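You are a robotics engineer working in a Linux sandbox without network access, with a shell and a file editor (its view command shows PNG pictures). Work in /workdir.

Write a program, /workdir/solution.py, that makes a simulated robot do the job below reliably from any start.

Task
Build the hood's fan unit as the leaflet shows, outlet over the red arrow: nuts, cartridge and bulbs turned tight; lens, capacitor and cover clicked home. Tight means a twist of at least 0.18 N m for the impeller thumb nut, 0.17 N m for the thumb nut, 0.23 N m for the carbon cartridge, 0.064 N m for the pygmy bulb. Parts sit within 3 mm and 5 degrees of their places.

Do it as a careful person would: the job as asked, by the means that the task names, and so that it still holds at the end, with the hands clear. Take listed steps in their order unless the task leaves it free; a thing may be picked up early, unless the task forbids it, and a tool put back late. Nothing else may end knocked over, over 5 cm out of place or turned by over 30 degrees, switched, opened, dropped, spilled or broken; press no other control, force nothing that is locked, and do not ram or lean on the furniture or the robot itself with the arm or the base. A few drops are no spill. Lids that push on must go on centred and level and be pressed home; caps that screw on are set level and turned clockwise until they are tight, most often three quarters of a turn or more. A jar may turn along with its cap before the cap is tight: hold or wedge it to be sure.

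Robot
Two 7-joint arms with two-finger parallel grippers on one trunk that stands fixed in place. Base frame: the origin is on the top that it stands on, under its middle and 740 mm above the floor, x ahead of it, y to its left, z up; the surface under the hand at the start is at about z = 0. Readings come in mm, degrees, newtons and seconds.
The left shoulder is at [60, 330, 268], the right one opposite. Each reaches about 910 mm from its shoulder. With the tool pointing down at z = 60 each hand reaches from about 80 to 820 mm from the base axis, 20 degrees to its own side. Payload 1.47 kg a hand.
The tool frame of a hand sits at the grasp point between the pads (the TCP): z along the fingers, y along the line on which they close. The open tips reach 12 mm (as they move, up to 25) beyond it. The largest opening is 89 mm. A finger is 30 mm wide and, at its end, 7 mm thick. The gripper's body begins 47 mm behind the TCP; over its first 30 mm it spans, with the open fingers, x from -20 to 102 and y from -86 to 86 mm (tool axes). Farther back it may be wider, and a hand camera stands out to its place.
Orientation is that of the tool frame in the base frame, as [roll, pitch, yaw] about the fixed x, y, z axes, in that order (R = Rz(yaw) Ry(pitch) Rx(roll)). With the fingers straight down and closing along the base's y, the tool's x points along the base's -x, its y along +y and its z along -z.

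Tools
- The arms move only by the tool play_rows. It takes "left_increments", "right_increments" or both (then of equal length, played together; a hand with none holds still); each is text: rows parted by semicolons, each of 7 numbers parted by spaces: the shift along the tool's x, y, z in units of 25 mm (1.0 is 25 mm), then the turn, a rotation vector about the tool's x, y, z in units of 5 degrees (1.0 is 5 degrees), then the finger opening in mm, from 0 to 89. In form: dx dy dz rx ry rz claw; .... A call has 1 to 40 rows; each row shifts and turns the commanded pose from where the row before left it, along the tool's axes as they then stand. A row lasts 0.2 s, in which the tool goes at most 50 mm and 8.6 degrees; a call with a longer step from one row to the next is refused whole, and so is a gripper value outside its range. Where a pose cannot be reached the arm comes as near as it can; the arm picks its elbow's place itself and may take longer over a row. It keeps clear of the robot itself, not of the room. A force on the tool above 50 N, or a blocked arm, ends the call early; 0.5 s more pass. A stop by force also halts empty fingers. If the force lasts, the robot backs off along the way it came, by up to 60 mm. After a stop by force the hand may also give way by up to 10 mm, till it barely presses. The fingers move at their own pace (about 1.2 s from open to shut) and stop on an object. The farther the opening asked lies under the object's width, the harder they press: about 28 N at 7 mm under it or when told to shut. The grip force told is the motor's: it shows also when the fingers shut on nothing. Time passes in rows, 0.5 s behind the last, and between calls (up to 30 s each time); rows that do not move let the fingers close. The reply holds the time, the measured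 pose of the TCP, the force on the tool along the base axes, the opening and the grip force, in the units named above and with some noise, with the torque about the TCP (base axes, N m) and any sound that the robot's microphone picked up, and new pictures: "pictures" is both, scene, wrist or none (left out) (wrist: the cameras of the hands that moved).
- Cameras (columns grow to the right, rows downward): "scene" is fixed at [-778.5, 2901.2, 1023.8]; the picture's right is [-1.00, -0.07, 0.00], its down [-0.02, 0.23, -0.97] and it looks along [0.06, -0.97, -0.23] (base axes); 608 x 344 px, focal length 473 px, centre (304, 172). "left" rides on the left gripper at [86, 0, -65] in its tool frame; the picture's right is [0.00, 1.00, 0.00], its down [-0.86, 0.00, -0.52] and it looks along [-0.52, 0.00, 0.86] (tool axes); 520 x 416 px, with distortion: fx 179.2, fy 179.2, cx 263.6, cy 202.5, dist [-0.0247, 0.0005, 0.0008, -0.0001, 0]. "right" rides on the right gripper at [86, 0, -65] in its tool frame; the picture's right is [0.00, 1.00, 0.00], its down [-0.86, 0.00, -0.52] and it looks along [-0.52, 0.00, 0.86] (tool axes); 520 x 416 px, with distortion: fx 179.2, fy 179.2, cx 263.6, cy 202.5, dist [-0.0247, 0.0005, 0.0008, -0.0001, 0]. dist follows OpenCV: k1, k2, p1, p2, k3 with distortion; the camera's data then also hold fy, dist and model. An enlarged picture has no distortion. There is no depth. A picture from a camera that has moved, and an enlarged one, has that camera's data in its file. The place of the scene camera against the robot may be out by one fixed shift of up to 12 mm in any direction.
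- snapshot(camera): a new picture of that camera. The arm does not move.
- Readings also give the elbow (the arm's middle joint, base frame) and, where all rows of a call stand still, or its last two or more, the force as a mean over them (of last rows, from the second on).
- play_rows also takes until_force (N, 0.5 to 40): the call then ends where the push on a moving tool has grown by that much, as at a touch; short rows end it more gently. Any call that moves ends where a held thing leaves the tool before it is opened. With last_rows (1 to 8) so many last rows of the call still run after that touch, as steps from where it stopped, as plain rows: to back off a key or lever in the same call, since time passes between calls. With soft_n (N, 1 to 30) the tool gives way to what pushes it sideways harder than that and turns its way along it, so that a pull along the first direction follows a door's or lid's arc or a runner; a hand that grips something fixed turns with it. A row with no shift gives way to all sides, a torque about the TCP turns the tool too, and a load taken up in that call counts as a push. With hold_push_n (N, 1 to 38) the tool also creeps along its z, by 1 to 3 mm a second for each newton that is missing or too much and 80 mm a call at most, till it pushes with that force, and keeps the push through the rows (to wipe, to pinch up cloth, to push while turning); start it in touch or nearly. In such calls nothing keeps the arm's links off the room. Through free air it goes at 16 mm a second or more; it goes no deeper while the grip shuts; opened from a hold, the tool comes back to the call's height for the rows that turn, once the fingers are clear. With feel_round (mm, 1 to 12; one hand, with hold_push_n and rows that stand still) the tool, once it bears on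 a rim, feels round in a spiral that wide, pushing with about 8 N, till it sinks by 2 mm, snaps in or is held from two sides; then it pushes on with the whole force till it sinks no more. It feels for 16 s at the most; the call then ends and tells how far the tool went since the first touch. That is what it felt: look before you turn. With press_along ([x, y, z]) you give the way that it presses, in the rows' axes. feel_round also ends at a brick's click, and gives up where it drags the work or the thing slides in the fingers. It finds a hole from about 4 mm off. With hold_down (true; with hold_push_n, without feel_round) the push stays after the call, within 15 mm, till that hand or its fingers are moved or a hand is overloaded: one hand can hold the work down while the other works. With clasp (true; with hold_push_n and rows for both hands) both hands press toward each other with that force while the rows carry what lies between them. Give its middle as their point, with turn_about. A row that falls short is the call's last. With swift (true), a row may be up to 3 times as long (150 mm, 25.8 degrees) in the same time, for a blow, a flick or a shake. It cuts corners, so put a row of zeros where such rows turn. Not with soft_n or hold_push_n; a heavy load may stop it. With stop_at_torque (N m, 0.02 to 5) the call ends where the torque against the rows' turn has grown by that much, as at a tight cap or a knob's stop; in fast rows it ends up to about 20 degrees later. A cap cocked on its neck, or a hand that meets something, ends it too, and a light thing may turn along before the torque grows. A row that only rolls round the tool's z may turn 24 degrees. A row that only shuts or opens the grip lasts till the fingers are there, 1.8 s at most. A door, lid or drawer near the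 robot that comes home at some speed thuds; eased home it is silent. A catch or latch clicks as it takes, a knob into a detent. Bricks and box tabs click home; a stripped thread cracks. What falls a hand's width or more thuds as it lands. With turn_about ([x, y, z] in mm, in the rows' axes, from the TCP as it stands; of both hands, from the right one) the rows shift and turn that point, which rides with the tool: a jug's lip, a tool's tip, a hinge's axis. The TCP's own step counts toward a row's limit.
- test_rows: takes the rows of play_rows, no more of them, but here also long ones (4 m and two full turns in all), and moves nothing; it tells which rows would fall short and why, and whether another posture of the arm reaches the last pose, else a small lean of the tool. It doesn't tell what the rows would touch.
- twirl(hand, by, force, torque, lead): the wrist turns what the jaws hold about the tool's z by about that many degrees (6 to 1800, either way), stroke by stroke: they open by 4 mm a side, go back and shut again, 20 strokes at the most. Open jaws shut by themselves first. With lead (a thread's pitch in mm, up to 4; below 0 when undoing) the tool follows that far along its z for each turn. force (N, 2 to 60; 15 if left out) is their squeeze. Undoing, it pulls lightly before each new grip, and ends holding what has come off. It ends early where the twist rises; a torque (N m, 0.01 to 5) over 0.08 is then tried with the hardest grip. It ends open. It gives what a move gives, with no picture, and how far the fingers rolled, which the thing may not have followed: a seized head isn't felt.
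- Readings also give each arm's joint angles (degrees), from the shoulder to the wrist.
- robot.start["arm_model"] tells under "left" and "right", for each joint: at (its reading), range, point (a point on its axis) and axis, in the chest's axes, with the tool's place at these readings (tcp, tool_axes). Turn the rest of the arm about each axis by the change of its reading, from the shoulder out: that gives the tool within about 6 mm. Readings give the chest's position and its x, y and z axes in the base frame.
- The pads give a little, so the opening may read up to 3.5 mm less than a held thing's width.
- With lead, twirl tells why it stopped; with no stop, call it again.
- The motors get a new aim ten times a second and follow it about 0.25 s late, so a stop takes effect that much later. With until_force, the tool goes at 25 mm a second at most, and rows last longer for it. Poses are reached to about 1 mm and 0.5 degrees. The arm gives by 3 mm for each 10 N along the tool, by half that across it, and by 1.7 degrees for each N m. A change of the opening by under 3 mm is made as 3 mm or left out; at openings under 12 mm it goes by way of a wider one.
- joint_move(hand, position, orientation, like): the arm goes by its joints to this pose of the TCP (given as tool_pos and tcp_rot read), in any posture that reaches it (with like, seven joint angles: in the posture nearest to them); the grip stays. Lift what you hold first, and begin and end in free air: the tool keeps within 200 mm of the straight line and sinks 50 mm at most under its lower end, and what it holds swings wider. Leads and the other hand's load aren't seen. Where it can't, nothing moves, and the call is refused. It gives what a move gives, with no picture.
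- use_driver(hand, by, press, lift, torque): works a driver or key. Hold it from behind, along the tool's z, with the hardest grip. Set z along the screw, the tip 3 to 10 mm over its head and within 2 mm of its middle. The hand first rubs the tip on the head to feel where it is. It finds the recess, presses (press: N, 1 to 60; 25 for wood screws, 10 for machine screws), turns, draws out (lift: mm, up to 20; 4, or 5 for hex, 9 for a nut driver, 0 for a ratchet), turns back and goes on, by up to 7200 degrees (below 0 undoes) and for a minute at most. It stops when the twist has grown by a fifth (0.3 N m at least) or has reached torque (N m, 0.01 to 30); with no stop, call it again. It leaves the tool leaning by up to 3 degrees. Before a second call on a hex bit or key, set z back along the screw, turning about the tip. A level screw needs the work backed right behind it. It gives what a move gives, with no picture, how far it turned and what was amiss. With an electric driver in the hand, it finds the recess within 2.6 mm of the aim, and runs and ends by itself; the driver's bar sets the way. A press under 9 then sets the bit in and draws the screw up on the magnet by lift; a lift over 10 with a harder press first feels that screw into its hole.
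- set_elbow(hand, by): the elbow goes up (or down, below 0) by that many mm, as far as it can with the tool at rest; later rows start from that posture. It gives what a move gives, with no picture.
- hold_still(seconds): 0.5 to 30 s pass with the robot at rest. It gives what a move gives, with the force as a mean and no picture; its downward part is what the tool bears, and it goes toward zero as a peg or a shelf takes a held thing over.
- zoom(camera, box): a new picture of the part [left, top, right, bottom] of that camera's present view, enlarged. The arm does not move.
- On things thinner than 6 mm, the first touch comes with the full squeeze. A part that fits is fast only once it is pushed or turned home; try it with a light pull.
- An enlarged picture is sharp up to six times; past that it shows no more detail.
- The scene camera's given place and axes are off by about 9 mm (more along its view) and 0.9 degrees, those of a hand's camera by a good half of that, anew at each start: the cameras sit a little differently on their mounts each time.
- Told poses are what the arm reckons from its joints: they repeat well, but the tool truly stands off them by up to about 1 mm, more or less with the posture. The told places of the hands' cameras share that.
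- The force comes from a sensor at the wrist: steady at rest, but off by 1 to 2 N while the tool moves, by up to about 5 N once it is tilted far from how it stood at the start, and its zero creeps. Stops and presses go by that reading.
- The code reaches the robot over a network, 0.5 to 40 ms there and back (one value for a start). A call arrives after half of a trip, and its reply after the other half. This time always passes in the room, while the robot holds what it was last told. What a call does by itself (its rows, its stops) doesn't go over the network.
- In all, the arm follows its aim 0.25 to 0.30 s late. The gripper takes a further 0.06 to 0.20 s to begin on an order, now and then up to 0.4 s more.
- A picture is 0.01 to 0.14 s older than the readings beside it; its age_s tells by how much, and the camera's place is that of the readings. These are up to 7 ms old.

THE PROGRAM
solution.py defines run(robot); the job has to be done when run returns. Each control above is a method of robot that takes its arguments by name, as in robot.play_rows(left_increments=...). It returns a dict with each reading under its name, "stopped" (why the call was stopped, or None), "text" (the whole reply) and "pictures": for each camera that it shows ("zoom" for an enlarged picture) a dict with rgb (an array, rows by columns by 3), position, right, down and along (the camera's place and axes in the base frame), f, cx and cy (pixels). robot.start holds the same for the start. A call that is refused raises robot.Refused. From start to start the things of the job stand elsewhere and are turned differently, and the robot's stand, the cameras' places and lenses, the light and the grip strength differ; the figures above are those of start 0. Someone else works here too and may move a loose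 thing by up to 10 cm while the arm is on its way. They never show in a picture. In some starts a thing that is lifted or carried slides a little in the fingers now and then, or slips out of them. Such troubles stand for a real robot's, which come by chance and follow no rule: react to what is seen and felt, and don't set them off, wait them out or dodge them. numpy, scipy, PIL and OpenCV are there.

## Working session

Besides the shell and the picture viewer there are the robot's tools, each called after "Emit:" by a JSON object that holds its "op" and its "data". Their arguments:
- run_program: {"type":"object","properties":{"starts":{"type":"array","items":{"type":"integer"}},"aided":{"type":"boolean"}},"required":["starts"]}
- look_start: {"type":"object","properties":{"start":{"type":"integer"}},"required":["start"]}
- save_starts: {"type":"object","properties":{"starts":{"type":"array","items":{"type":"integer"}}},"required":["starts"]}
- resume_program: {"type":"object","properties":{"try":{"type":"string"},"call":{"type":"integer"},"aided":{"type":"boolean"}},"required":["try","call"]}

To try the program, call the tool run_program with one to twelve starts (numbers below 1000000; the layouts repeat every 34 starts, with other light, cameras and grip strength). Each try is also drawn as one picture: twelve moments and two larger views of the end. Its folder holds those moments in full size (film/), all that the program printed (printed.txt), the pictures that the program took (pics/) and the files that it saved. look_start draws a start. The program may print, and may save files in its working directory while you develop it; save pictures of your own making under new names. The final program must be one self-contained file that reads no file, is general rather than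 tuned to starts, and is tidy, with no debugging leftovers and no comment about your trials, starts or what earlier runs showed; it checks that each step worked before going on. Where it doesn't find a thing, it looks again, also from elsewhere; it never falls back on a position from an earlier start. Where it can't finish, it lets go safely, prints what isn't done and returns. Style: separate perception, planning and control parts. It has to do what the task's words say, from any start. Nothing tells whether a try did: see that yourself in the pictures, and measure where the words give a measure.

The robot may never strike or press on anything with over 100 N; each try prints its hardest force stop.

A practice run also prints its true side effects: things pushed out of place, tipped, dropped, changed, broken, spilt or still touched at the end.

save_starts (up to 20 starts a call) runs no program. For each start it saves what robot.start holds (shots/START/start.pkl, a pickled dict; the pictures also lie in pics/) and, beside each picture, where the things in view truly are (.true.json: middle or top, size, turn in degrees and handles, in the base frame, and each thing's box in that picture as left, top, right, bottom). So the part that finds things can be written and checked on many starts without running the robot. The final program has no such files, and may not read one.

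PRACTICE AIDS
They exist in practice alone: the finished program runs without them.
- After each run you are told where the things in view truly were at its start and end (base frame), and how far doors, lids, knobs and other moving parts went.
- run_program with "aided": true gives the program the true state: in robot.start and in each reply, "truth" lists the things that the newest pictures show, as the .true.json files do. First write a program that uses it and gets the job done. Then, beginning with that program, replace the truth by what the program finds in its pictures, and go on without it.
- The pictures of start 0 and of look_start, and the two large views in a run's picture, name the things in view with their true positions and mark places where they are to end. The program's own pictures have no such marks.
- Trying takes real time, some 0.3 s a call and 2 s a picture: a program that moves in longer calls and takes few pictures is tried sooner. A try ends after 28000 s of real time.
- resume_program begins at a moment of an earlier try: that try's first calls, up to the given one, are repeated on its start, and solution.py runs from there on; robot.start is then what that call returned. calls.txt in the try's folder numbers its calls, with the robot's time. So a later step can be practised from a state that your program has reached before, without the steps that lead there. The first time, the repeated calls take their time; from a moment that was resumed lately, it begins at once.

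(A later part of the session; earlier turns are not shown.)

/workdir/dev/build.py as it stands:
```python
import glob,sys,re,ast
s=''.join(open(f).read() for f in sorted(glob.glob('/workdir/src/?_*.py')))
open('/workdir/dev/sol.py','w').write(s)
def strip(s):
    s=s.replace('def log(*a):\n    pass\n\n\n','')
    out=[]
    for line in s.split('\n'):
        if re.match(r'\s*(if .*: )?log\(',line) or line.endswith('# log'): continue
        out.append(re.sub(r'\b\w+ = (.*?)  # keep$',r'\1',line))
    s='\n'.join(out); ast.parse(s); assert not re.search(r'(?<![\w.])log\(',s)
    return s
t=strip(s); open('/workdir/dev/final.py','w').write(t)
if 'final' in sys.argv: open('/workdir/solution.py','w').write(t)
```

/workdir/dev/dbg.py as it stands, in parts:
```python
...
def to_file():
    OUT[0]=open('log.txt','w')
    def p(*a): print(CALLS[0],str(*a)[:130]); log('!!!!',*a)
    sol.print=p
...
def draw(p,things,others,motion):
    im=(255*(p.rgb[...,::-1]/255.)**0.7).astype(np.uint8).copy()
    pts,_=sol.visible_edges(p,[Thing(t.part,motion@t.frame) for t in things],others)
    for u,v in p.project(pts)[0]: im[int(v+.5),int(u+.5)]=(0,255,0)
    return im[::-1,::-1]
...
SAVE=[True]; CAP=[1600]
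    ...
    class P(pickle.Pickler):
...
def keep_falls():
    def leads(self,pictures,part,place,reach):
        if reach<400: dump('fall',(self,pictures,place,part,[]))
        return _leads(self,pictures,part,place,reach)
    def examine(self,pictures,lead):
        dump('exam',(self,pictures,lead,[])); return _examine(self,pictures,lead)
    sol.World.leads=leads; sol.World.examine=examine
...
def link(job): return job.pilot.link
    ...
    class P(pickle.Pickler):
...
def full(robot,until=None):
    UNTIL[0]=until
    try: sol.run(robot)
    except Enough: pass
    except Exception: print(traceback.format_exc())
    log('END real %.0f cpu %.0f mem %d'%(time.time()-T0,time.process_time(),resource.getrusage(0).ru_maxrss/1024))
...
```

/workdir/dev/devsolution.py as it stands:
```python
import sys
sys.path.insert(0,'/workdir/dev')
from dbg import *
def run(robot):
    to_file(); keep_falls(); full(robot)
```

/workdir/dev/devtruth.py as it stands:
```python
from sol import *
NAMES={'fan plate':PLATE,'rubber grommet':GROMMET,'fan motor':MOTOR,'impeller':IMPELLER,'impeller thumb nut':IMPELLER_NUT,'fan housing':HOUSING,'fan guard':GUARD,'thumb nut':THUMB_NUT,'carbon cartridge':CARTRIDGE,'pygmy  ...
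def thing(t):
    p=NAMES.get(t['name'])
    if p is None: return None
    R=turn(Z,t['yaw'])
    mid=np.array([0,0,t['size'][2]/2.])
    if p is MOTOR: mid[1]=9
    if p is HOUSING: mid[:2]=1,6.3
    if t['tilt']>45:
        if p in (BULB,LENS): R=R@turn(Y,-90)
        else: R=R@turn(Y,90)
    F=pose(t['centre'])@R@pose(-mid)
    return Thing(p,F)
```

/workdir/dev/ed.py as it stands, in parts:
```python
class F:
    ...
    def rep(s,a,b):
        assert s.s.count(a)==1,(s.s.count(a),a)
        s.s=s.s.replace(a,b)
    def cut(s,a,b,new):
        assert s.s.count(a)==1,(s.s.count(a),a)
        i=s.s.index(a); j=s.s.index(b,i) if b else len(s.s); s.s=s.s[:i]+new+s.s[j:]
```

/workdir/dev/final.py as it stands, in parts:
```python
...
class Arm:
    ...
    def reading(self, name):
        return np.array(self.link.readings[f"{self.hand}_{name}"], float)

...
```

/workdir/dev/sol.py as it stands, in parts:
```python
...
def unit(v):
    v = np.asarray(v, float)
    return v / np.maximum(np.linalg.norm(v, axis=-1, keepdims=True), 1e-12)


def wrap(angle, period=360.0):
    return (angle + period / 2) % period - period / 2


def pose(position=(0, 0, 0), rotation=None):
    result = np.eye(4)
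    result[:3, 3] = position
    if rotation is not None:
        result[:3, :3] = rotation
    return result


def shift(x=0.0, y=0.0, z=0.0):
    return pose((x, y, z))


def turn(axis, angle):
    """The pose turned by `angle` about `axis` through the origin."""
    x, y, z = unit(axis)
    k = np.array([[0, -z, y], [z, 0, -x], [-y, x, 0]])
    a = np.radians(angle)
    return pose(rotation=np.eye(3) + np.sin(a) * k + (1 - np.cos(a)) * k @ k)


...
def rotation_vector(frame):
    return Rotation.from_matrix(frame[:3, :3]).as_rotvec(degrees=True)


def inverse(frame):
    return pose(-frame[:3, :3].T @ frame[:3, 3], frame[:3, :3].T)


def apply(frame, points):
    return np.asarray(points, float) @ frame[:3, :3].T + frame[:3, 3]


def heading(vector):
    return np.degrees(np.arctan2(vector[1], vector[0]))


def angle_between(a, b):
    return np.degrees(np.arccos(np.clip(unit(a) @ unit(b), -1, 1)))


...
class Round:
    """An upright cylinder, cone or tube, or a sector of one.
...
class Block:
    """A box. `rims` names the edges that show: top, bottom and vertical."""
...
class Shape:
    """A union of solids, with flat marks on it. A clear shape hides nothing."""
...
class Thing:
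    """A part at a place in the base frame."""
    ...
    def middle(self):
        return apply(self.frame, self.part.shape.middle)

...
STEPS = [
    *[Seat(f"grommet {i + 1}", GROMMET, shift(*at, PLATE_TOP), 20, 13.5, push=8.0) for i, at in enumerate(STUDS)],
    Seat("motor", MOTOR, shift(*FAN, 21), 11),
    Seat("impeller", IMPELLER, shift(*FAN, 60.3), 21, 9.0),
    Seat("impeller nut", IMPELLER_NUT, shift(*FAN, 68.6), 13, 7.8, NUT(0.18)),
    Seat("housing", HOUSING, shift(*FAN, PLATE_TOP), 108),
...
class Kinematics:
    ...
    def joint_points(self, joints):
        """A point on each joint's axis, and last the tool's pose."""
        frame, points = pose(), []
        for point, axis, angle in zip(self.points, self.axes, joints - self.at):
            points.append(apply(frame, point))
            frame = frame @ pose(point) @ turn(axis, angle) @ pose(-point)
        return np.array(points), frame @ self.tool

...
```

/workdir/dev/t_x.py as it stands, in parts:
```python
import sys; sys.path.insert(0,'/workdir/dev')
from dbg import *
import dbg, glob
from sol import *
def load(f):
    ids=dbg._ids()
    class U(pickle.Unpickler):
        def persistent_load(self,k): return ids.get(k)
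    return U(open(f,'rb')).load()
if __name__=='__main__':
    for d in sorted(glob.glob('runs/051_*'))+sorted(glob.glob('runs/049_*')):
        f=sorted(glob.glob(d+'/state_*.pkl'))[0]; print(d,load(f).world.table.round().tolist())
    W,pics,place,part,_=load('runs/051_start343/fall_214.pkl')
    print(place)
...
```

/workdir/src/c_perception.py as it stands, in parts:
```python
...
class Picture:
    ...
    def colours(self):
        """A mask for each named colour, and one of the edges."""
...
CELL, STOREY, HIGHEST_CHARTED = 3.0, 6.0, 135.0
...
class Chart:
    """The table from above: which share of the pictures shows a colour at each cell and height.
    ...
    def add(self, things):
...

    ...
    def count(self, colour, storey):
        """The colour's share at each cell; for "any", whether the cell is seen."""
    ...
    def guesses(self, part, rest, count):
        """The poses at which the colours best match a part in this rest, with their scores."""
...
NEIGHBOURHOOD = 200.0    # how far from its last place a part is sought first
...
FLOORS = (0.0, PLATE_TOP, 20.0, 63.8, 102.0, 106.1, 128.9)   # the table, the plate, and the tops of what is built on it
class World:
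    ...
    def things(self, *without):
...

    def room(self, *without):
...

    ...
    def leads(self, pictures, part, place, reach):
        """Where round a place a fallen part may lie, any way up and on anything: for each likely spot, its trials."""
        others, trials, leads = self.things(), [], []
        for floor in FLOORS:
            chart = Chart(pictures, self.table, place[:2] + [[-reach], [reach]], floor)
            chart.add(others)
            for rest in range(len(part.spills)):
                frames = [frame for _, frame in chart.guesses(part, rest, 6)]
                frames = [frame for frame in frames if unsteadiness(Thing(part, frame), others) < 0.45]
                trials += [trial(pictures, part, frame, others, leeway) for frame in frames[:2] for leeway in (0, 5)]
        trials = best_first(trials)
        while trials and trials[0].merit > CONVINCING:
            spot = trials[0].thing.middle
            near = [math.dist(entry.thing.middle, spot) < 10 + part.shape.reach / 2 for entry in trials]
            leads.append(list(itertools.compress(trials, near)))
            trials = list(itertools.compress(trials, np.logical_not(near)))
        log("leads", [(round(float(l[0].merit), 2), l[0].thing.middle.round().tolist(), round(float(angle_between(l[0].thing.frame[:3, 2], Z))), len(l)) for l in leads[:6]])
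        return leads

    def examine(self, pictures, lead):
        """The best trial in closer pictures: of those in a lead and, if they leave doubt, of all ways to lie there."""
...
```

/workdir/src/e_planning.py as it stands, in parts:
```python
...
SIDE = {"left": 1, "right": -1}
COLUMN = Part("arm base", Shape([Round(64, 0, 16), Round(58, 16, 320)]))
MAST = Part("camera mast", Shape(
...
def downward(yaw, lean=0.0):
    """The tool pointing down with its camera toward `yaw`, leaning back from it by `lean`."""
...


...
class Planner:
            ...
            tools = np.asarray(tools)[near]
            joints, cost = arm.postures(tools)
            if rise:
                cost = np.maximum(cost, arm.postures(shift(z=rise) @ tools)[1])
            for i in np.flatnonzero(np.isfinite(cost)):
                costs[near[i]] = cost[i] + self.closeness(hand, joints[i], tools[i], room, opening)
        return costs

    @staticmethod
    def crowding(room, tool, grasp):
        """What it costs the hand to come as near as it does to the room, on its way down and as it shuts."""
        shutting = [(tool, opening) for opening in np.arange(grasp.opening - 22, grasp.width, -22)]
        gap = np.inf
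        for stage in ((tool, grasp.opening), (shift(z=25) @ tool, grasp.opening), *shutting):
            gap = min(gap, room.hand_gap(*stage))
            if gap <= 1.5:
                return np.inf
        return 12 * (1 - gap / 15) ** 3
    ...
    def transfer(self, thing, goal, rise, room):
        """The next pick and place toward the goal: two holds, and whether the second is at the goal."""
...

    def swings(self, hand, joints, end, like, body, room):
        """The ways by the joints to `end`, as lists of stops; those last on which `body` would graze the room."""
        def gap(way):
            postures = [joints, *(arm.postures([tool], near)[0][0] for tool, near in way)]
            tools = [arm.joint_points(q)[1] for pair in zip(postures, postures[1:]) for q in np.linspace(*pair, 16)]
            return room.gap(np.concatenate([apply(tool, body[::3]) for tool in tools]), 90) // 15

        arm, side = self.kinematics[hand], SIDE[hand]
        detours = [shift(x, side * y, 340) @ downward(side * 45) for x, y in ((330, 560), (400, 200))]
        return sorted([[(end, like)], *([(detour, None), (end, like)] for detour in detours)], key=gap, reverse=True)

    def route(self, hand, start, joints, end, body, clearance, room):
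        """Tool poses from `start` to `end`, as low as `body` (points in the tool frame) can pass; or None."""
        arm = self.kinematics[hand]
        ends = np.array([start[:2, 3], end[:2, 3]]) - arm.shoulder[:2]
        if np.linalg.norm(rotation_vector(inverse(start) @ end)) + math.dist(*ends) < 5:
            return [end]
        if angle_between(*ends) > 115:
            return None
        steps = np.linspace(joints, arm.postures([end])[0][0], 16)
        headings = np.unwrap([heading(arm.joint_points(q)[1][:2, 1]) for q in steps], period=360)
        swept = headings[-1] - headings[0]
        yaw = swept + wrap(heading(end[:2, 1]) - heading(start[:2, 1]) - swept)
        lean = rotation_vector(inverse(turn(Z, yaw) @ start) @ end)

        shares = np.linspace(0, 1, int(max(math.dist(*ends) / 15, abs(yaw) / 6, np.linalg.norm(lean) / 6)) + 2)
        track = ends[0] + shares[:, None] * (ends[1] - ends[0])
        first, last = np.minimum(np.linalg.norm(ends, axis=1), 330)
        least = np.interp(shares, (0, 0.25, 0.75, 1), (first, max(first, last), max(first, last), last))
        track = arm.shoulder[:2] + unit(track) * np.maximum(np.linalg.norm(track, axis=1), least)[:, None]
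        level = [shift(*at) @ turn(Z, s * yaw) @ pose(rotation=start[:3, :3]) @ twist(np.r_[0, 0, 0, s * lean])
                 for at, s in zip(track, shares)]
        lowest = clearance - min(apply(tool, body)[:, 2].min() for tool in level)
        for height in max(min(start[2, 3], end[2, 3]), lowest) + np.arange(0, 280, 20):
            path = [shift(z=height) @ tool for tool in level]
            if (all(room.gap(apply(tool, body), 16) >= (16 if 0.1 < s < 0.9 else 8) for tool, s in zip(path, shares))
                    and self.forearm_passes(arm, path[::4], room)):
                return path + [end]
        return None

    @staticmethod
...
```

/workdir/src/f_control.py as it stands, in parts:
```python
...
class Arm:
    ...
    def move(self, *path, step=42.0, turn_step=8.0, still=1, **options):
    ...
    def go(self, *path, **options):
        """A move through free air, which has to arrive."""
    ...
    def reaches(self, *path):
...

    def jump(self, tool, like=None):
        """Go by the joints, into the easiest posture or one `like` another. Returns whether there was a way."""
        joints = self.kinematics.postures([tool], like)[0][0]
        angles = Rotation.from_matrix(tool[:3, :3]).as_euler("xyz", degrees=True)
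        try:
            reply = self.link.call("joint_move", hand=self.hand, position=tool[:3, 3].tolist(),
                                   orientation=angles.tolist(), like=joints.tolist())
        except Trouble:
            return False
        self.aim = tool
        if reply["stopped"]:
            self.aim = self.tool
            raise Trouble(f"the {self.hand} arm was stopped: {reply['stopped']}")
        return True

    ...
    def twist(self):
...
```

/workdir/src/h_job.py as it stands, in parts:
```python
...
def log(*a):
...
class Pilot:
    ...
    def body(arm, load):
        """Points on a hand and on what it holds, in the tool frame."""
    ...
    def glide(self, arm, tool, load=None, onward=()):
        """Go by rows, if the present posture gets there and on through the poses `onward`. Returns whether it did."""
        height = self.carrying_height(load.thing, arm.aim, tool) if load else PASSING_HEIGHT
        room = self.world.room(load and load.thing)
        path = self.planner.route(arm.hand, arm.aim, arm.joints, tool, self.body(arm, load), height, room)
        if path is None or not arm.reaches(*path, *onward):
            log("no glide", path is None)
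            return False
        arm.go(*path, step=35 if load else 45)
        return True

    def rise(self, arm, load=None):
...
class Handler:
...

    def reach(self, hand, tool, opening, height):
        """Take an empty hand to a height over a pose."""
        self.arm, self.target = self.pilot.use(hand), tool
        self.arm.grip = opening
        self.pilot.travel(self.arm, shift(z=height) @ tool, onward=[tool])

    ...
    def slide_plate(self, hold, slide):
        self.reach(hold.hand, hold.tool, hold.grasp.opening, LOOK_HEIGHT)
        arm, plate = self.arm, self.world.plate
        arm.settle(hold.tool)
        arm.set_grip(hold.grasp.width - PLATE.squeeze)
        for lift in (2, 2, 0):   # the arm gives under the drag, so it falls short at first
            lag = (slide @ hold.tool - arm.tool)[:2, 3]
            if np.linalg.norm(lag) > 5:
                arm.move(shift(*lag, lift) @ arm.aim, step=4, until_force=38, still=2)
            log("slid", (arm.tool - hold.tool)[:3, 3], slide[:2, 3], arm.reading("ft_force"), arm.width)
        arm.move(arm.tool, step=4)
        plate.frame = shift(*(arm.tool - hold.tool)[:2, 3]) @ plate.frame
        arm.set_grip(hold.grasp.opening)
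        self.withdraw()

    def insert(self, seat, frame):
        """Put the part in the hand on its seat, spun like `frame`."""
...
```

```bash
cd /workdir && cp -r src src_bak_051 && python - <<'EOF'
import sys; sys.path.insert(0,'dev')
from ed import F
with F('src/e_planning.py') as f:
    f.cut('''    def swings(self, hand''','''    @staticmethod
    def forearm_passes''','''    def swings(self, hand, joints, end, like, body, room):
        """The ways by the joints to `end`, as lists of poses with their postures; those that graze the room last."""
        def stop(tool, near=None):
            return tool, arm.postures([tool], near)[0][0]

        def gap(way):
            postures = [joints, *(posture for _, posture in way)]
            tools = [arm.joint_points(q)[1] for pair in zip(postures, postures[1:]) for q in np.linspace(*pair, 16)]
            return room.gap(np.concatenate([apply(tool, body[::3]) for tool in tools]), 90) // 15

        arm, side = self.kinematics[hand], SIDE[hand]
        last = stop(end, like)
        outer, inner = (stop(shift(x, side * y, 340) @ downward(side * 45)) for x, y in ((330, 560), (400, 200)))
        unfolding = [(arm.joint_points(q)[1], q) for q in np.linspace(joints, outer[1], 4)[1:-1]]
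        return [*sorted([[last], [outer, last], [inner, last]], key=gap, reverse=True),
                *filter(gap, [[*unfolding, outer, last]])]

    def track(self, hand, start, joints, end):
        """Tool poses at height zero that lead from under `start` to under `end`, round the arm's own base."""
        arm = self.kinematics[hand]
        ends = np.array([start[:2, 3], end[:2, 3]]) - arm.shoulder[:2]
        steps = np.linspace(joints, arm.postures([end])[0][0], 16)
        headings = np.unwrap([heading(arm.joint_points(q)[1][:2, 1]) for q in steps], period=360)
        swept = headings[-1] - headings[0]
        yaw = swept + wrap(heading(end[:2, 1]) - heading(start[:2, 1]) - swept)
        lean = rotation_vector(inverse(turn(Z, yaw) @ start) @ end)

        shares = np.linspace(0, 1, int(max(math.dist(*ends) / 15, abs(yaw) / 6, np.linalg.norm(lean) / 6)) + 2)
        line = ends[0] + shares[:, None] * (ends[1] - ends[0])
        first, last = np.minimum(np.linalg.norm(ends, axis=1), 330)
        least = np.interp(shares, (0, 0.25, 0.75, 1), (first, max(first, last), max(first, last), last))
        places = arm.shoulder[:2] + unit(line) * np.maximum(np.linalg.norm(line, axis=1), least)[:, None]
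        return [shift(*at) @ turn(Z, s * yaw) @ pose(rotation=start[:3, :3]) @ twist(np.r_[0, 0, 0, s * lean])
                for at, s in zip(places, shares)]

    def routes(self, hand, start, joints, end, body, clearance, room, hugging):
        """Paths from `start` to `end` on which `body` (points in the tool frame) passes everything.

        One keeps to the lowest level that is free all the way. If `hugging`, one that rises only where it must
        comes before it.
        """
        def is_free(i, height):
            margin = 16 if 0.1 < i / (len(track) - 1) < 0.9 else 8
            return room.gap(apply(shift(z=height) @ track[i], body), 16) >= margin

        def lifted(heights):
            path = [shift(z=height) @ tool for tool, height in zip(track, heights)]
            return [path + [end]] if self.forearm_passes(arm, path[::4], room) else []

        arm = self.kinematics[hand]
        if np.linalg.norm(rotation_vector(inverse(start) @ end)) + math.dist(start[:2, 3], end[:2, 3]) < 5:
            return [[end]]
        if angle_between(start[:2, 3] - arm.shoulder[:2], end[:2, 3] - arm.shoulder[:2]) > 115:
            return []
        track = self.track(hand, start, joints, end)
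        steps = np.arange(len(track))
        lowest = max(min(start[2, 3], end[2, 3]), clearance - min(apply(tool, body)[:, 2].min() for tool in track))
        for level in lowest + np.arange(0, 280, 20):
            paths = all(is_free(i, level) for i in steps) and lifted([level] * len(track))
            if paths and hugging and level > lowest:
                lower = np.arange(level - 20, lowest - 1, -20)
                needs = np.array([next((h + 20 for h in lower if not is_free(i, h)), lowest) for i in steps])
                needs[[0, -1]] = np.clip([start[2, 3], end[2, 3]], needs[[0, -1]], level)
                return lifted((needs - 30 * np.maximum(np.abs(steps - steps[:, None]) - 2, 0)).max(1)) + paths
            if paths:
                return paths
        return []

''')
with F('src/f_control.py') as f:
    f.rep('''    def jump(self, tool, like=None):
        """Go by the joints, into the easiest posture or one `like` another. Returns whether there was a way."""
        joints = self.kinematics.postures([tool], like)[0][0]
''','''    def jump(self, tool, joints):
        """Go to a pose by the joints, into a posture like the one given. Returns whether there was a way."""
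''')
with F('src/h_job.py') as f:
    f.rep('''        path = self.planner.route(arm.hand, arm.aim, arm.joints, tool, self.body(arm, load), height, room)
        if path is None or not arm.reaches(*path, *onward):
            log("no glide", path is None)
            return False
        arm.go(*path, step=35 if load else 45)
        return True
''','''        body = self.body(arm, load)
        for path in self.planner.routes(arm.hand, arm.aim, arm.joints, tool, body, height, room, hugging=bool(load)):
            if arm.reaches(*path, *onward):
                if load: log("carried", *[round(t[2, 3]) for t in path[::3]])
                arm.go(*path, step=35 if load else 45)
                return True
        log("no glide")
        return False
''')
    f.rep('''    def reach(self, hand, tool, opening, height):''','''    def reach(self, hand, tool, opening, height):''')
    f.rep('''                arm.move(shift(*lag, lift) @ arm.aim, step=4, until_force=38, still=2)
''','''                arm.move(shift(*lag, lift) @ arm.aim, step=4, until_force=38, still=2)
                log(arm.link.readings["text"][:300], arm.joints)
''')
EOF
grep -n "def strip" -A25 dev/build.py | head -50; grep -n "jump(\|\.route(" src/*.py; sed -n '/^def unsteadiness/,/^class World/p' src/c_perception.py
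```

```text
4:def strip(s):
5-    s=s.replace('def log(*a):\n    pass\n\n\n','')
6-    out=[]
7-    for line in s.split('\n'):
8-        if re.match(r'\s*(if .*: )?log\(',line) or line.endswith('# log'): continue
9-        out.append(re.sub(r'\b\w+ = (.*?)  # keep$',r'\1',line))
10-    s='\n'.join(out); ast.parse(s); assert not re.search(r'(?<![\w.])log\(',s)
11-    return s
12-t=strip(s); open('/workdir/dev/final.py','w').write(t)
13-if 'final' in sys.argv: open('/workdir/solution.py','w').write(t)
src/f_control.py:113:    def jump(self, tool, joints):
src/h_job.py:63:            if all(arm.jump(*stop) for stop in way):
def unsteadiness(thing, others):
    """From 0 to 1: how unlikely a thing is to lie so, because it floats, is sunk into something or would topple."""
    points, gap = gaps(thing, others)
    footing = points[gap < max(gap.min(), 0) + 4, :2] - thing.middle[:2]
    overhang = -np.max(footing @ polar(1, np.arange(0, 360, 30)), 0).min()
    return min(0.04 * max(abs(gap.min()) - 1.5, 0) + np.clip(0.015 * (overhang - 3), 0, 0.2), 1)


def locate(pictures, thing, doubt, spreads, others=(), leeway=0.0):
    """Slide a thing until it matches the pictures; with `leeway`, raise and tilt it too. Returns the fit."""
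    pictures = [picture for picture in pictures if picture.shows(thing.surface()[::20]).any()] or pictures[:1]
    spins_freely = thing.part.symmetry is ROUND and abs(thing.frame[2, 2]) > 0.9
    freedom = doubt * LEVEL + YAW * (not spins_freely) * np.degrees(doubt / min(thing.part.shape.reach, 60))
    fit = fit_edges(pictures, [thing], pose(thing.middle), freedom + leeway * ASKEW, spreads, others)
    thing.frame = fit.motion @ thing.frame
    return fit


def colour_share(pictures, colour, thing, others):
    """The share of a thing's upper half that shows in a colour; None if it is mostly out of sight."""
    points = thing.surface()
    points = points[points[:, 2] > thing.middle[2]]
    points, seen = points[::1 + len(points) // 150], []
    for picture in pictures:
        columns, rows = np.round(picture.project(points[picture.shows(points, others)])[0].T).astype(int)
        seen.extend(picture.colours[colour][rows, columns] / 255)
    return np.mean(seen) if len(seen) > 0.4 * len(points) else None


def sightings(chart, part, count=1):
    """Likely places for a part that the known things leave free, as (merit, thing), best first."""
    tries = 4 * count + 3
    guesses = [guess for rest in range(len(part.rests)) for guess in chart.guesses(part, rest, tries + 4)]
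    if part is BULB:
        frames = [thing.frame @ nest for thing in chart.known if thing.part is HOLDER for nest in NESTS]
        guesses += [((colour_share(chart.pictures, "pale", Thing(BULB, frame), chart.known) or 0) ** 2, frame)
                    for frame in frames]
    guesses = [(score, Thing(part, frame)) for score, frame in sorted(guesses, key=lambda guess: -guess[0])]
    guesses = [(score, thing) for score, thing in guesses if not any(overlap(thing, other) for other in chart.known)]
    rated = []
    for score, thing in guesses[:tries]:
        fit = locate(chart.pictures, thing, 4, SEARCH, chart.known)
        rated.append((score * fit.support * fit.points / (fit.points + 8), thing))
    return sorted(rated, key=lambda entry: -entry[0])


@dataclass
class Trial:
    """A part fitted to pictures from a first guess."""
    thing: Thing
    leeway: float
    merit: float   # how well its edges, its colour and its footing bear that out


def trial(pictures, part, frame, others, leeway):
    thing = Thing(part, frame)
    fit = locate(pictures, thing, 5, (7, *SEARCH, 0.8), others, leeway)
    colour = colour_share(pictures, next(iter(part.colours)), thing, others) or 0.0
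    doubt = 0.012 * leeway + unsteadiness(thing, others) + any(overlap(thing, other) for other in others)
    return Trial(thing, leeway, fit.support * fit.points / (fit.points + 20) * min(colour / 0.6, 1) - doubt)


def best_first(trials):
    return sorted(trials, key=lambda entry: -entry.merit)


def end_hues(picture, thing, others):
    """How far from the wood's toward blue the hue is on the thing's nearer end and on its farther end."""
    shape, hues, found = thing.part.shape, picture.hues(), []
    eye = apply(inverse(thing.frame), picture.camera[:3, 3])
    face = 0.8 * shape.high[:2] * np.stack(np.meshgrid(*[np.linspace(-1, 1, 9)] * 2), -1).reshape(-1, 2)
    face = face[shape.distance(np.c_[face, np.full(len(face), shape.middle[2])]) < -2.3]
    ends = sorted((0.0, shape.high[2]), key=lambda z: abs(z - eye[2]))
    for z, other in (ends, ends[::-1]):
        points = np.c_[face, np.full(len(face), z)]
        passing = points + (points - eye) * (other - z) / (z - eye[2])
        points = apply(thing.frame, points[(np.abs(passing[:, :2]) > shape.high[:2] + 3).any(1)])
        behind = picture.meet(picture.project(points)[0], 0.0) if shape.clear else points
        columns, rows = np.round(picture.project(points[picture.shows(behind, others, 4.0)])[0].T).astype(int)
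        found.append(picture.eye.wood.sum() - np.median(hues[rows, columns, :2].sum(1)) if len(rows) > 12 else np.nan)
    return found


def uprightness(picture, thing, others):
    """From -1 to 1: whether a lens or a capacitor has its top where it is thought to be.

    The lens tints the table more where it is seen through its closed top; the capacitor's top isn't blue.
    """
    facing = unit(picture.camera[:3, 3] - thing.middle) @ thing.frame[:3, 2]
    near, far = end_hues(picture, thing, others)
    top_is_near = (near - far + 0.11) / 0.08 if thing.part.shape.clear else (0.6 - near) / 0.3
    return np.sign(facing) * np.clip(np.nan_to_num(top_is_near), -1, 1) * (abs(facing) > 0.35)


# =============================================================================
# Perception: what stands where
# =============================================================================

CONVINCING = 0.27        # merit of a sighting
LIKELY, CERTAIN = 0.47, 0.62   # merits of a trial in close pictures
WORK_AREA = 625.0        # how far from the plate parts are sought
NEIGHBOURHOOD = 200.0    # how far from its last place a part is sought first
CLUTTER_HEIGHT = 42.0    # taken for whatever isn't known
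FLOORS = (0.0, PLATE_TOP, 20.0, 63.8, 102.0, 106.1, 128.9)   # the table, the plate, and the tops of what is built on it


class World:
```

```bash
cd /workdir && python - <<'EOF'
import sys; sys.path.insert(0,'dev')
from ed import F
with F('src/e_planning.py') as f:
    f.rep('''            return room.gap(np.concatenate([apply(tool, body[::3]) for tool in tools]), 90) // 15
''','''            return max(room.gap(np.concatenate([apply(tool, body[::3]) for tool in tools]), 90) // 15, 0)
''')
EOF
python dev/build.py; cat > dev/t_z.py <<'EOF'
import sys,re,json; sys.path.insert(0,'/workdir/dev')
from t_x import *
SAVE[0]=False
W,pics,place,part,_=load('runs/051_start343/fall_214.pkl')
print(part.colours.keys(),len(part.spills),[round(angle_between(s[:3,2],Z)) for s in part.spills])
t0=W.table.copy()
for m in (0,45):
    W.table=t0+[[-m],[m]]
    ch=Chart(pics,W.table,place[:2]+[[-250],[250]],0.0); ch.add(W.things())
    for r in range(len(part.spills)):
        print(m,r,[(round(float(s),2),Thing(part,f).middle.round().tolist()) for s,f in ch.guesses(part,r,3)])
    W.leads(pics,part,place,NEIGHBOURHOOD+part.shape.reach)
    ims=[cv2.resize((255*ch.count(c,int(30/STOREY)).astype(np.float32)).astype(np.uint8)[80:-80,80:-80],(300,500)) for c in ['any','table',*part.colours]]
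    cv2.imwrite('v/c%d.png'%m,np.concatenate(ims,1))
EOF
OMP_NUM_THREADS=1 timeout 500 python dev/t_z.py; python dev/mont.py v/a.png 1 0.7 v/c0.png v/c45.png; sed -n '/^def template/,/^class Chart/p' src/c_perception.py
```

```text
dict_keys(['pale']) 4 [0, 25, 50, 90]
0 0 [(0.29, [-15.0, 338.0, 30.0]), (0.27, [-14.0, 315.0, 30.0]), (0.25, [-39.0, 333.0, 30.0])]
0 1 [(0.33, [9.0, 334.0, 44.0]), (0.31, [0.0, 346.0, 44.0]), (0.3, [3.0, 316.0, 44.0])]
0 2 [(0.35, [0.0, 313.0, 50.0]), (0.33, [21.0, 340.0, 50.0]), (0.29, [15.0, 355.0, 50.0])]
0 3 [(0.4, [-15.0, 328.0, 40.0]), (0.36, [-21.0, 349.0, 40.0]), (0.36, [9.0, 337.0, 40.0])]
[0 0] leads []
45 0 [(0.29, [-15.0, 338.0, 30.0]), (0.28, [-39.0, 330.0, 30.0]), (0.27, [-56.0, 572.0, 30.0])]
45 1 [(0.33, [9.0, 334.0, 44.0]), (0.31, [0.0, 346.0, 44.0]), (0.3, [-48.0, 577.0, 44.0])]
45 2 [(0.35, [0.0, 313.0, 50.0]), (0.33, [21.0, 340.0, 50.0]), (0.32, [-33.0, 367.0, 50.0])]
45 3 [(0.4, [-15.0, 328.0, 40.0]), (0.37, [-15.0, 355.0, 40.0]), (0.36, [-21.0, 349.0, 40.0])]
[0 0] leads [(0.33, [-45.0, 550.0, 25.0], 89, 14)]
def template(part, rest):
    """A part from above: points that show each of its colours, points on its outline, and points just outside it."""
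    back, surface = inverse(part.spills[rest]), apply(part.spills[rest], part.shape.surface)
    step, margin = 1.0 + part.shape.reach / 200, 5.0 + part.shape.reach / 40
    axes = [np.arange(values.min() - 2 * margin, values.max() + 2 * margin, step) for values in surface.T[:2]]
    tops = np.stack(np.meshgrid(*axes, [0.0]), -1)[:, :, 0]
    for z in np.arange(1, surface[:, 2].max(), 2 * step):
        level = (tops * [1, 1, 0] + z * Z).reshape(-1, 3)
        tops[part.shape.distance(apply(back, level)).reshape(tops.shape[:2]) < 0, 2] = z
    depth = step * ndimage.distance_transform_edt(tops[..., 2])
    gap, nearest = ndimage.distance_transform_edt(tops[..., 2] == 0, step, return_indices=True)
    tops[..., 2] = tops[(*nearest, 2)]
    low = tops[..., 2] < HIGHEST_CHARTED
    main, *others = part.colours
    flat = tops.reshape(-1, 3)
    inside = {main: np.r_[spread_out(tops[low & (depth > 1.9) & (depth < 5)], 32),
                          spread_out(tops[low & (depth > 2.9)], 16)]}
    for colour in others:
        points = flat[part.shape.solids[part.colours[colour]].distance(apply(back, flat)) < -0.1]
        if len(points):
            inside[colour] = spread_out(points[points[:, 2] > points[:, 2].max() - 1], 16)
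    rim, ring = depth == step, np.abs(gap - margin) < step
    return inside, spread_out(tops[low & rim], 36), spread_out(tops[low & ring], 36)


class Chart:
```

View /workdir/v/a.png

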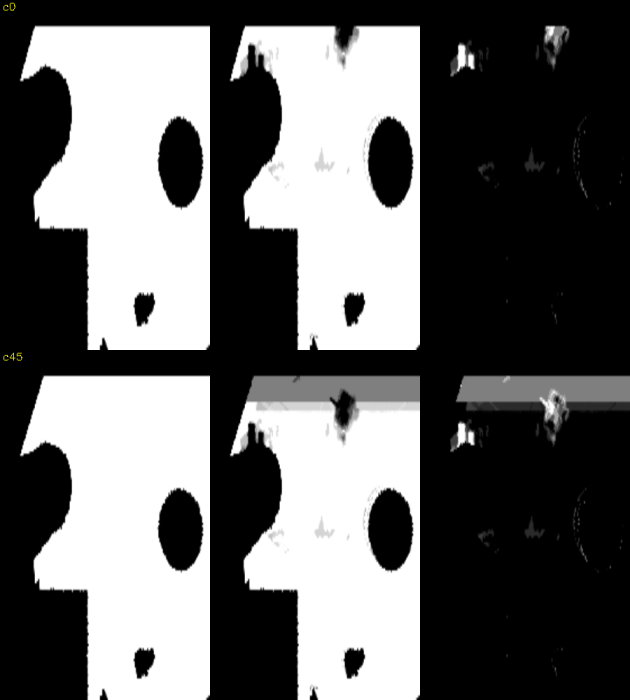

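```bash
cd /workdir && python - <<'EOF'
import sys; sys.path.insert(0,'dev')
from ed import F
with F('src/c_perception.py') as f:
    f.rep('''        for floor in FLOORS:
            chart = Chart(pictures, self.table, place[:2] + [[-reach], [reach]], floor)
''','''        for floor, overhang in (*((floor, 0.0) for floor in FLOORS), (0.0, OVERHANG)):
            chart = Chart(pictures, self.table + [[-overhang], [overhang]], place[:2] + [[-reach], [reach]], floor)
''')
    f.rep('''CLUTTER_HEIGHT = 42.0 ''','''OVERHANG = 45.0          # how far a fallen part may jut out over the table's edge
CLUTTER_HEIGHT = 42.0 ''')
with F('src/e_planning.py') as f:
    f.rep('''Shape([Round(64, 0, 16), Round(58, 16, 320)]))''','''Shape([Round(64, 0, 16), Round(58, 16, 320), Block((56, 64), 16, 66, (-80, 0))]))''')
EOF
python dev/build.py; cat > dev/t_z.py <<'EOF'
import sys,re,json; sys.path.insert(0,'/workdir/dev')
from t_x import *
SAVE[0]=False
W,pics,place,part,_=load('runs/051_start343/fall_214.pkl')
t=time.time(); L=W.leads(pics,part,place,NEIGHBOURHOOD+part.shape.reach); print(time.time()-t)
tr=W.examine(pics,L[0]); print(tr.merit,tr.thing.middle)
job=load('runs/051_start343/state_162.pkl'); P=job.planner
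goal=W.plate.frame@STEPS[3].frame
t=time.time(); plan=P.transfer(tr.thing,goal,STEPS[3].entry+15,W.room()) ; print(plan and (plan[0].hand,plan[0].cost,plan[0].tool,plan[1].cost,plan[2]),time.time()-t)
p=pics[8]; im=draw(p,[Thing(COLUMN,shift(60,330))],[],pose()); cv2.imwrite('v/c0.png',im)
p=pics[0]; im=draw(p,[Thing(COLUMN,shift(60,330))],[],pose()); cv2.imwrite('v/c1.png',im)
EOF
OMP_NUM_THREADS=1 timeout 500 python dev/t_z.py; python dev/mont.py v/a.png 2 1 v/c0.png v/c1.png
```

```text
[0 0] leads [(0.33, [-45.0, 550.0, 25.0], 89, 28)]
18.705708742141724
[0 0] examined 12 0.392 [-45.16 550.43  24.47] 89.19 5
[0 0] examined anew 0.431 [-45.15 550.48  24.33] 89.343 5
[0 0] examined spun 0.668 [-52.65 555.43  34.31] 93.814 3
0.6684025529013736 [-52.65 555.43  34.31]
('left', np.float64(7.903088019351957), array([[  0.21,   0.89,   0.41, -57.71],
       [  0.42,  -0.46,   0.78, 545.73],
       [  0.88,   0.01,  -0.47,  36.66],
       [  0.  ,   0.  ,   0.  ,   1.  ]]), np.float64(4.034281894338603), True) 0.5614533424377441
```

View /workdir/v/a.png

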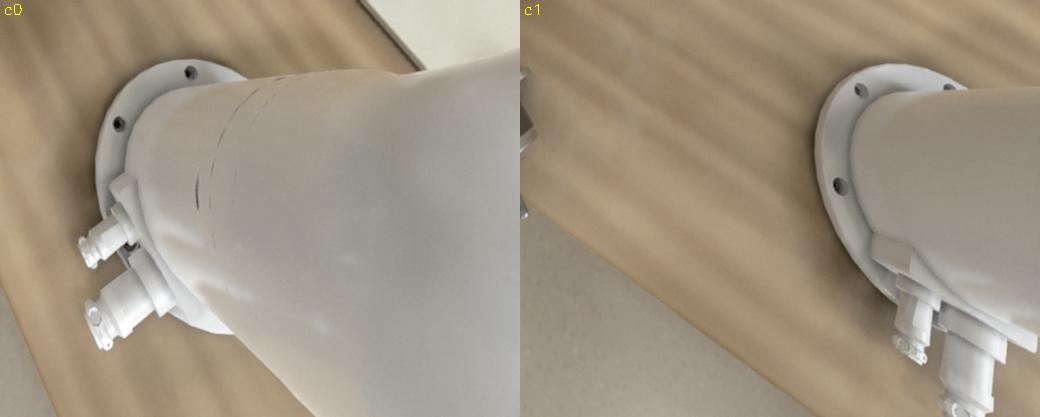

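```bash
cd /workdir && cat > solution.py <<'EOF'
import sys; sys.path.insert(0,'/workdir/dev')
from dbg import *
def run(robot):
    to_file(); keep_falls(); full(robot,'grommet 2')
EOF
```

```text
(no output)
```

Emit:
{"op": "run_program", "data": {"starts": [363], "aided": true}}

```text
start 363: the program ran to its end; ended at 164 s after 139 calls; force stops 0; side effects: none; picture: runs/054_start363/film.png
truly, at the start (base frame, mm): fan plate middle [293.0, 244.0, 60.0], turned -87.0 degrees; rubber grommet middle [344.0, 505.0, 5.0], turned 29.0 degrees; rubber grommet middle [219.0, 482.0, 5.0], turned 168.0 degrees; fan motor middle [76.0, 450.0, 30.0], turned 166.0 degrees; impeller middle [200.0, 659.0, 18.0], turned 96.0 degrees; fan housing middle [489.0, 550.0, 45.0], turned 107.0 degrees; fan guard middle [167.0, -38.0, 11.0], turned -175.0 degrees; impeller thumb nut middle [320.0, 700.0, 14.0], turned -112.0 degrees; thumb nut middle [536.0, -152.0, 9.0], turned -46.0 degrees; thumb nut middle [339.0, 7.0, 9.0], turned -174.0 degrees; carbon cartridge middle [429.0, -35.0, 20.0], turned -90.0 degrees; pygmy bulb middle [472.0, 384.0, 33.0], turned -94.0 degrees; pygmy bulb middle [472.0, 256.0, 13.0], turned -21.0 degrees; lamp lens middle [419.0, -145.0, 38.0], turned -90.0 degrees; capacitor middle [472.0, 128.0, 12.0], turned 100.0 degrees; terminal cover middle [466.0, 199.0, 11.0], turned -95.0 degrees
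truly, at the end (base frame, mm): fan plate middle [298.0, 280.0, 60.0], turned -83.0 degrees; rubber grommet middle [356.0, 331.0, 17.0], turned 125.0 degrees; rubber grommet middle [219.0, 482.0, 5.0], turned 168.0 degrees; fan motor middle [76.0, 450.0, 30.0], turned 166.0 degrees; impeller middle [200.0, 659.0, 18.0], turned 96.0 degrees; fan housing middle [489.0, 550.0, 45.0], turned 107.0 degrees; fan guard middle [167.0, -38.0, 11.0], turned -175.0 degrees; impeller thumb nut middle [320.0, 700.0, 14.0], turned -112.0 degrees; thumb nut middle [536.0, -152.0, 9.0], turned -46.0 degrees; thumb nut middle [339.0, 7.0, 9.0], turned -174.0 degrees; carbon cartridge middle [429.0, -35.0, 20.0], turned -90.0 degrees; pygmy bulb middle [472.0, 384.0, 33.0], turned -94.0 degrees; pygmy bulb middle [472.0, 256.0, 13.0], turned -21.0 degrees; lamp lens middle [419.0, -145.0, 38.0], turned -90.0 degrees; capacitor middle [472.0, 128.0, 12.0], turned 100.0 degrees; terminal cover middle [466.0, 199.0, 11.0], turned -95.0 degrees
```

```bash
cd /workdir && grep -v "swing 1\|confirm" runs/054_start363/log.txt | cut -c1-330 | tail -50
```

```text
[65 55] no glide
[65 55] REFUSED joint_move was refused: it found no way there; nothing moved
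[65 55] swing 2
[90 75] mount [-0.52  0.13  0.98] [ 0.54 -0.55 -0.43] 0.883 [291.62 243.61   0.  ] -86.947
[90 75] mount [-0.72  0.29  1.02] [ 0.58 -0.52 -0.42] 0.897 [291.62 243.63   0.  ] -86.947
[90 75] sighted [('leaflet', 0.57, 609.0, 192.0), ('housing', 0.85, 490.0, 550.0), ('housing', 0.24, 502.0, 557.0), ('housing', 0.22, 460.0, 547.0), ('guard', 0.78, 165.0, -39.0), ('guard', 0.5, 165.0, -39.0), ('guard', 0.48, 165.0, -39.0), ('guard', 0.47, 165.0, -39.0), ('cartridge', 0.56, 429.0, -35.0), ('cartridge', 0.33, 429
[90 75] sighted [('motor', 0.54, 70.0, 464.0), ('motor', 0.4, 68.0, 457.0), ('lens', 0.55, 418.0, -145.0), ('bulb holder', 0.73, 469.0, 356.0), ('bulb holder', 0.25, 467.0, 300.0), ('bulb holder', 0.22, 648.0, 389.0), ('burner crown', 0.7, 203.0, -340.0), ('burner crown', 0.23, 473.0, 199.0), ('cover', 0.8, 466.0, 199.0), ('cove
[90 75] sighted [('bulb', 0.75, 472.0, 256.0), ('bulb', 0.7, 471.0, 383.0), ('bulb', 0.42, 452.0, 264.0), ('bulb', 0.33, 472.0, 258.0), ('bulb', 0.28, 544.0, 396.0), ('bulb', 0.27, 452.0, 257.0), ('impeller nut', 0.92, 319.0, 699.0), ('thumb nut', 0.95, 535.0, -153.0), ('thumb nut', 0.71, 338.0, 6.0), ('grommet', 0.92, 68.0, 173
[96 114] clock: 114.2
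left_tool_pos: [-410.0, 600.3, 339.6]
left_tcp_rot: [-179.9, 0.1, 150.0]
left_ft_force: [-0.4, 0.2, -0.4]
left_mean force: [-0.31, 0.15, -0.33]
left_ft_torque: [-0.03, -0.05, -0.01]
left_width: 88.8
left_grasp_force: 0.0
left_joint angles: [-146.4, 13.3, -4.4, 82.0, 0.9, 84.8, -0.7]
lef [  63.5   37.7   -7.1   96.7    5.1   47.4 -129.9]
[96 114] slid [12.74 30.23 -1.33] [10.87 40.57] [ -1.7 -19.3   4.3] 43.2
[97 116] clock: 115.8
left_tool_pos: [-410.0, 600.3, 339.6]
left_tcp_rot: [-179.9, 0.1, 150.0]
left_ft_force: [-0.3, 0.2, -0.4]
left_mean force: [-0.38, 0.13, -0.35]
left_ft_torque: [-0.01, -0.04, -0.01]
left_width: 88.8
left_grasp_force: 0.1
left_joint angles: [-146.4, 13.3, -4.4, 82.0, 0.9, 84.8, -0.7]
lef [  65.3   39.4   -8.7   94.1    6.4   48.3 -130.1]
[97 116] slid [13.14 41.43 -1.33] [10.87 40.57] [  3.3 -14.5   0.3] 43.7
[97 116] slid [13.14 41.43 -1.33] [10.87 40.57] [  3.3 -14.5   0.3] 43.7
[107 123] REFUSED joint_move was refused: it found no way there; nothing moved
[107 123] swing 2
[109 130] no glide
[116 135] plate match [-7.42 -6.35] 0.946 3237
[116 135] #### SAVED before grommet 1 real 134 cpu 34 mem 363
[116 135] == grommet 1 left 0 0.255 0.446 True
[123 147] gripped [-0.22 -0.71  0.2 ] 15.2 17.8 16.8 [-0.4  0.2  0. ]
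[126 149] carried 128 128 128 128 128 128 71
[128 153] in hand [-0.12  0.19 -0.1 ] [-0.35  0.66 -0.02] 0.543 46
[128 153] in hand [-0.05  0.22 -0.33] [-0.43  1.2  -0.25] 0.533 45
[128 153] in hand [-0.05  0.19  0.5 ] [-0.52 -0.71 -0.78] 0.556 45
[128 153] in hand [-0.09  0.24 -0.5 ] [-0.5   1.68  0.29] 0.568 44
[129 153] plate [0.68 0.19 0.33] [-0.   -0.   -0.09] 0.985 1172
[131 156] pushed 3 [-0.11 -0.43 19.73] [-0.7  0.5  0.2]
[132 160] STOPPED stopped in row 3 (left hand): it sank and bears again, or is held from two sides; the commanded pose is now the measured one
[133 161] pushed 8 [-1.71  0.27 -0.17] [-0.4  0.5  0.5]
[137 164] on guide 0 [-0.13 -0.12  1.14] [-0.  0. -0.] 0.938 64
[137 164] fitted grommet 1 True True [-0.13 -0.12  1.14]
[137 164] END real 162 cpu 36 mem 363
```

```bash
cd /workdir && python - <<'EOF'
import sys; sys.path.insert(0,'dev')
from ed import F
with F('src/h_job.py') as f:
    f.rep('''                log(arm.link.readings["text"][:300], arm.joints)
''','')
    f.rep('''            log("slid", (arm.tool - hold.tool)[:3, 3], slide[:2, 3], arm.reading("ft_force"), arm.width)''','''            log("slid", (arm.tool - hold.tool)[:3, 3], slide[:2, 3], arm.reading("ft_force"), arm.width, arm.link.readings["text"][-200:].split("\\n")[-1])''')
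EOF
python dev/build.py; cp dev/devsolution.py solution.py && python dev/undef.py | tail -6; awk 'length>120' dev/final.py
```

```text
unused globals ['run']
unused methods []
unread attrs []
unread fields []
unknown attrs []
long lines []
```

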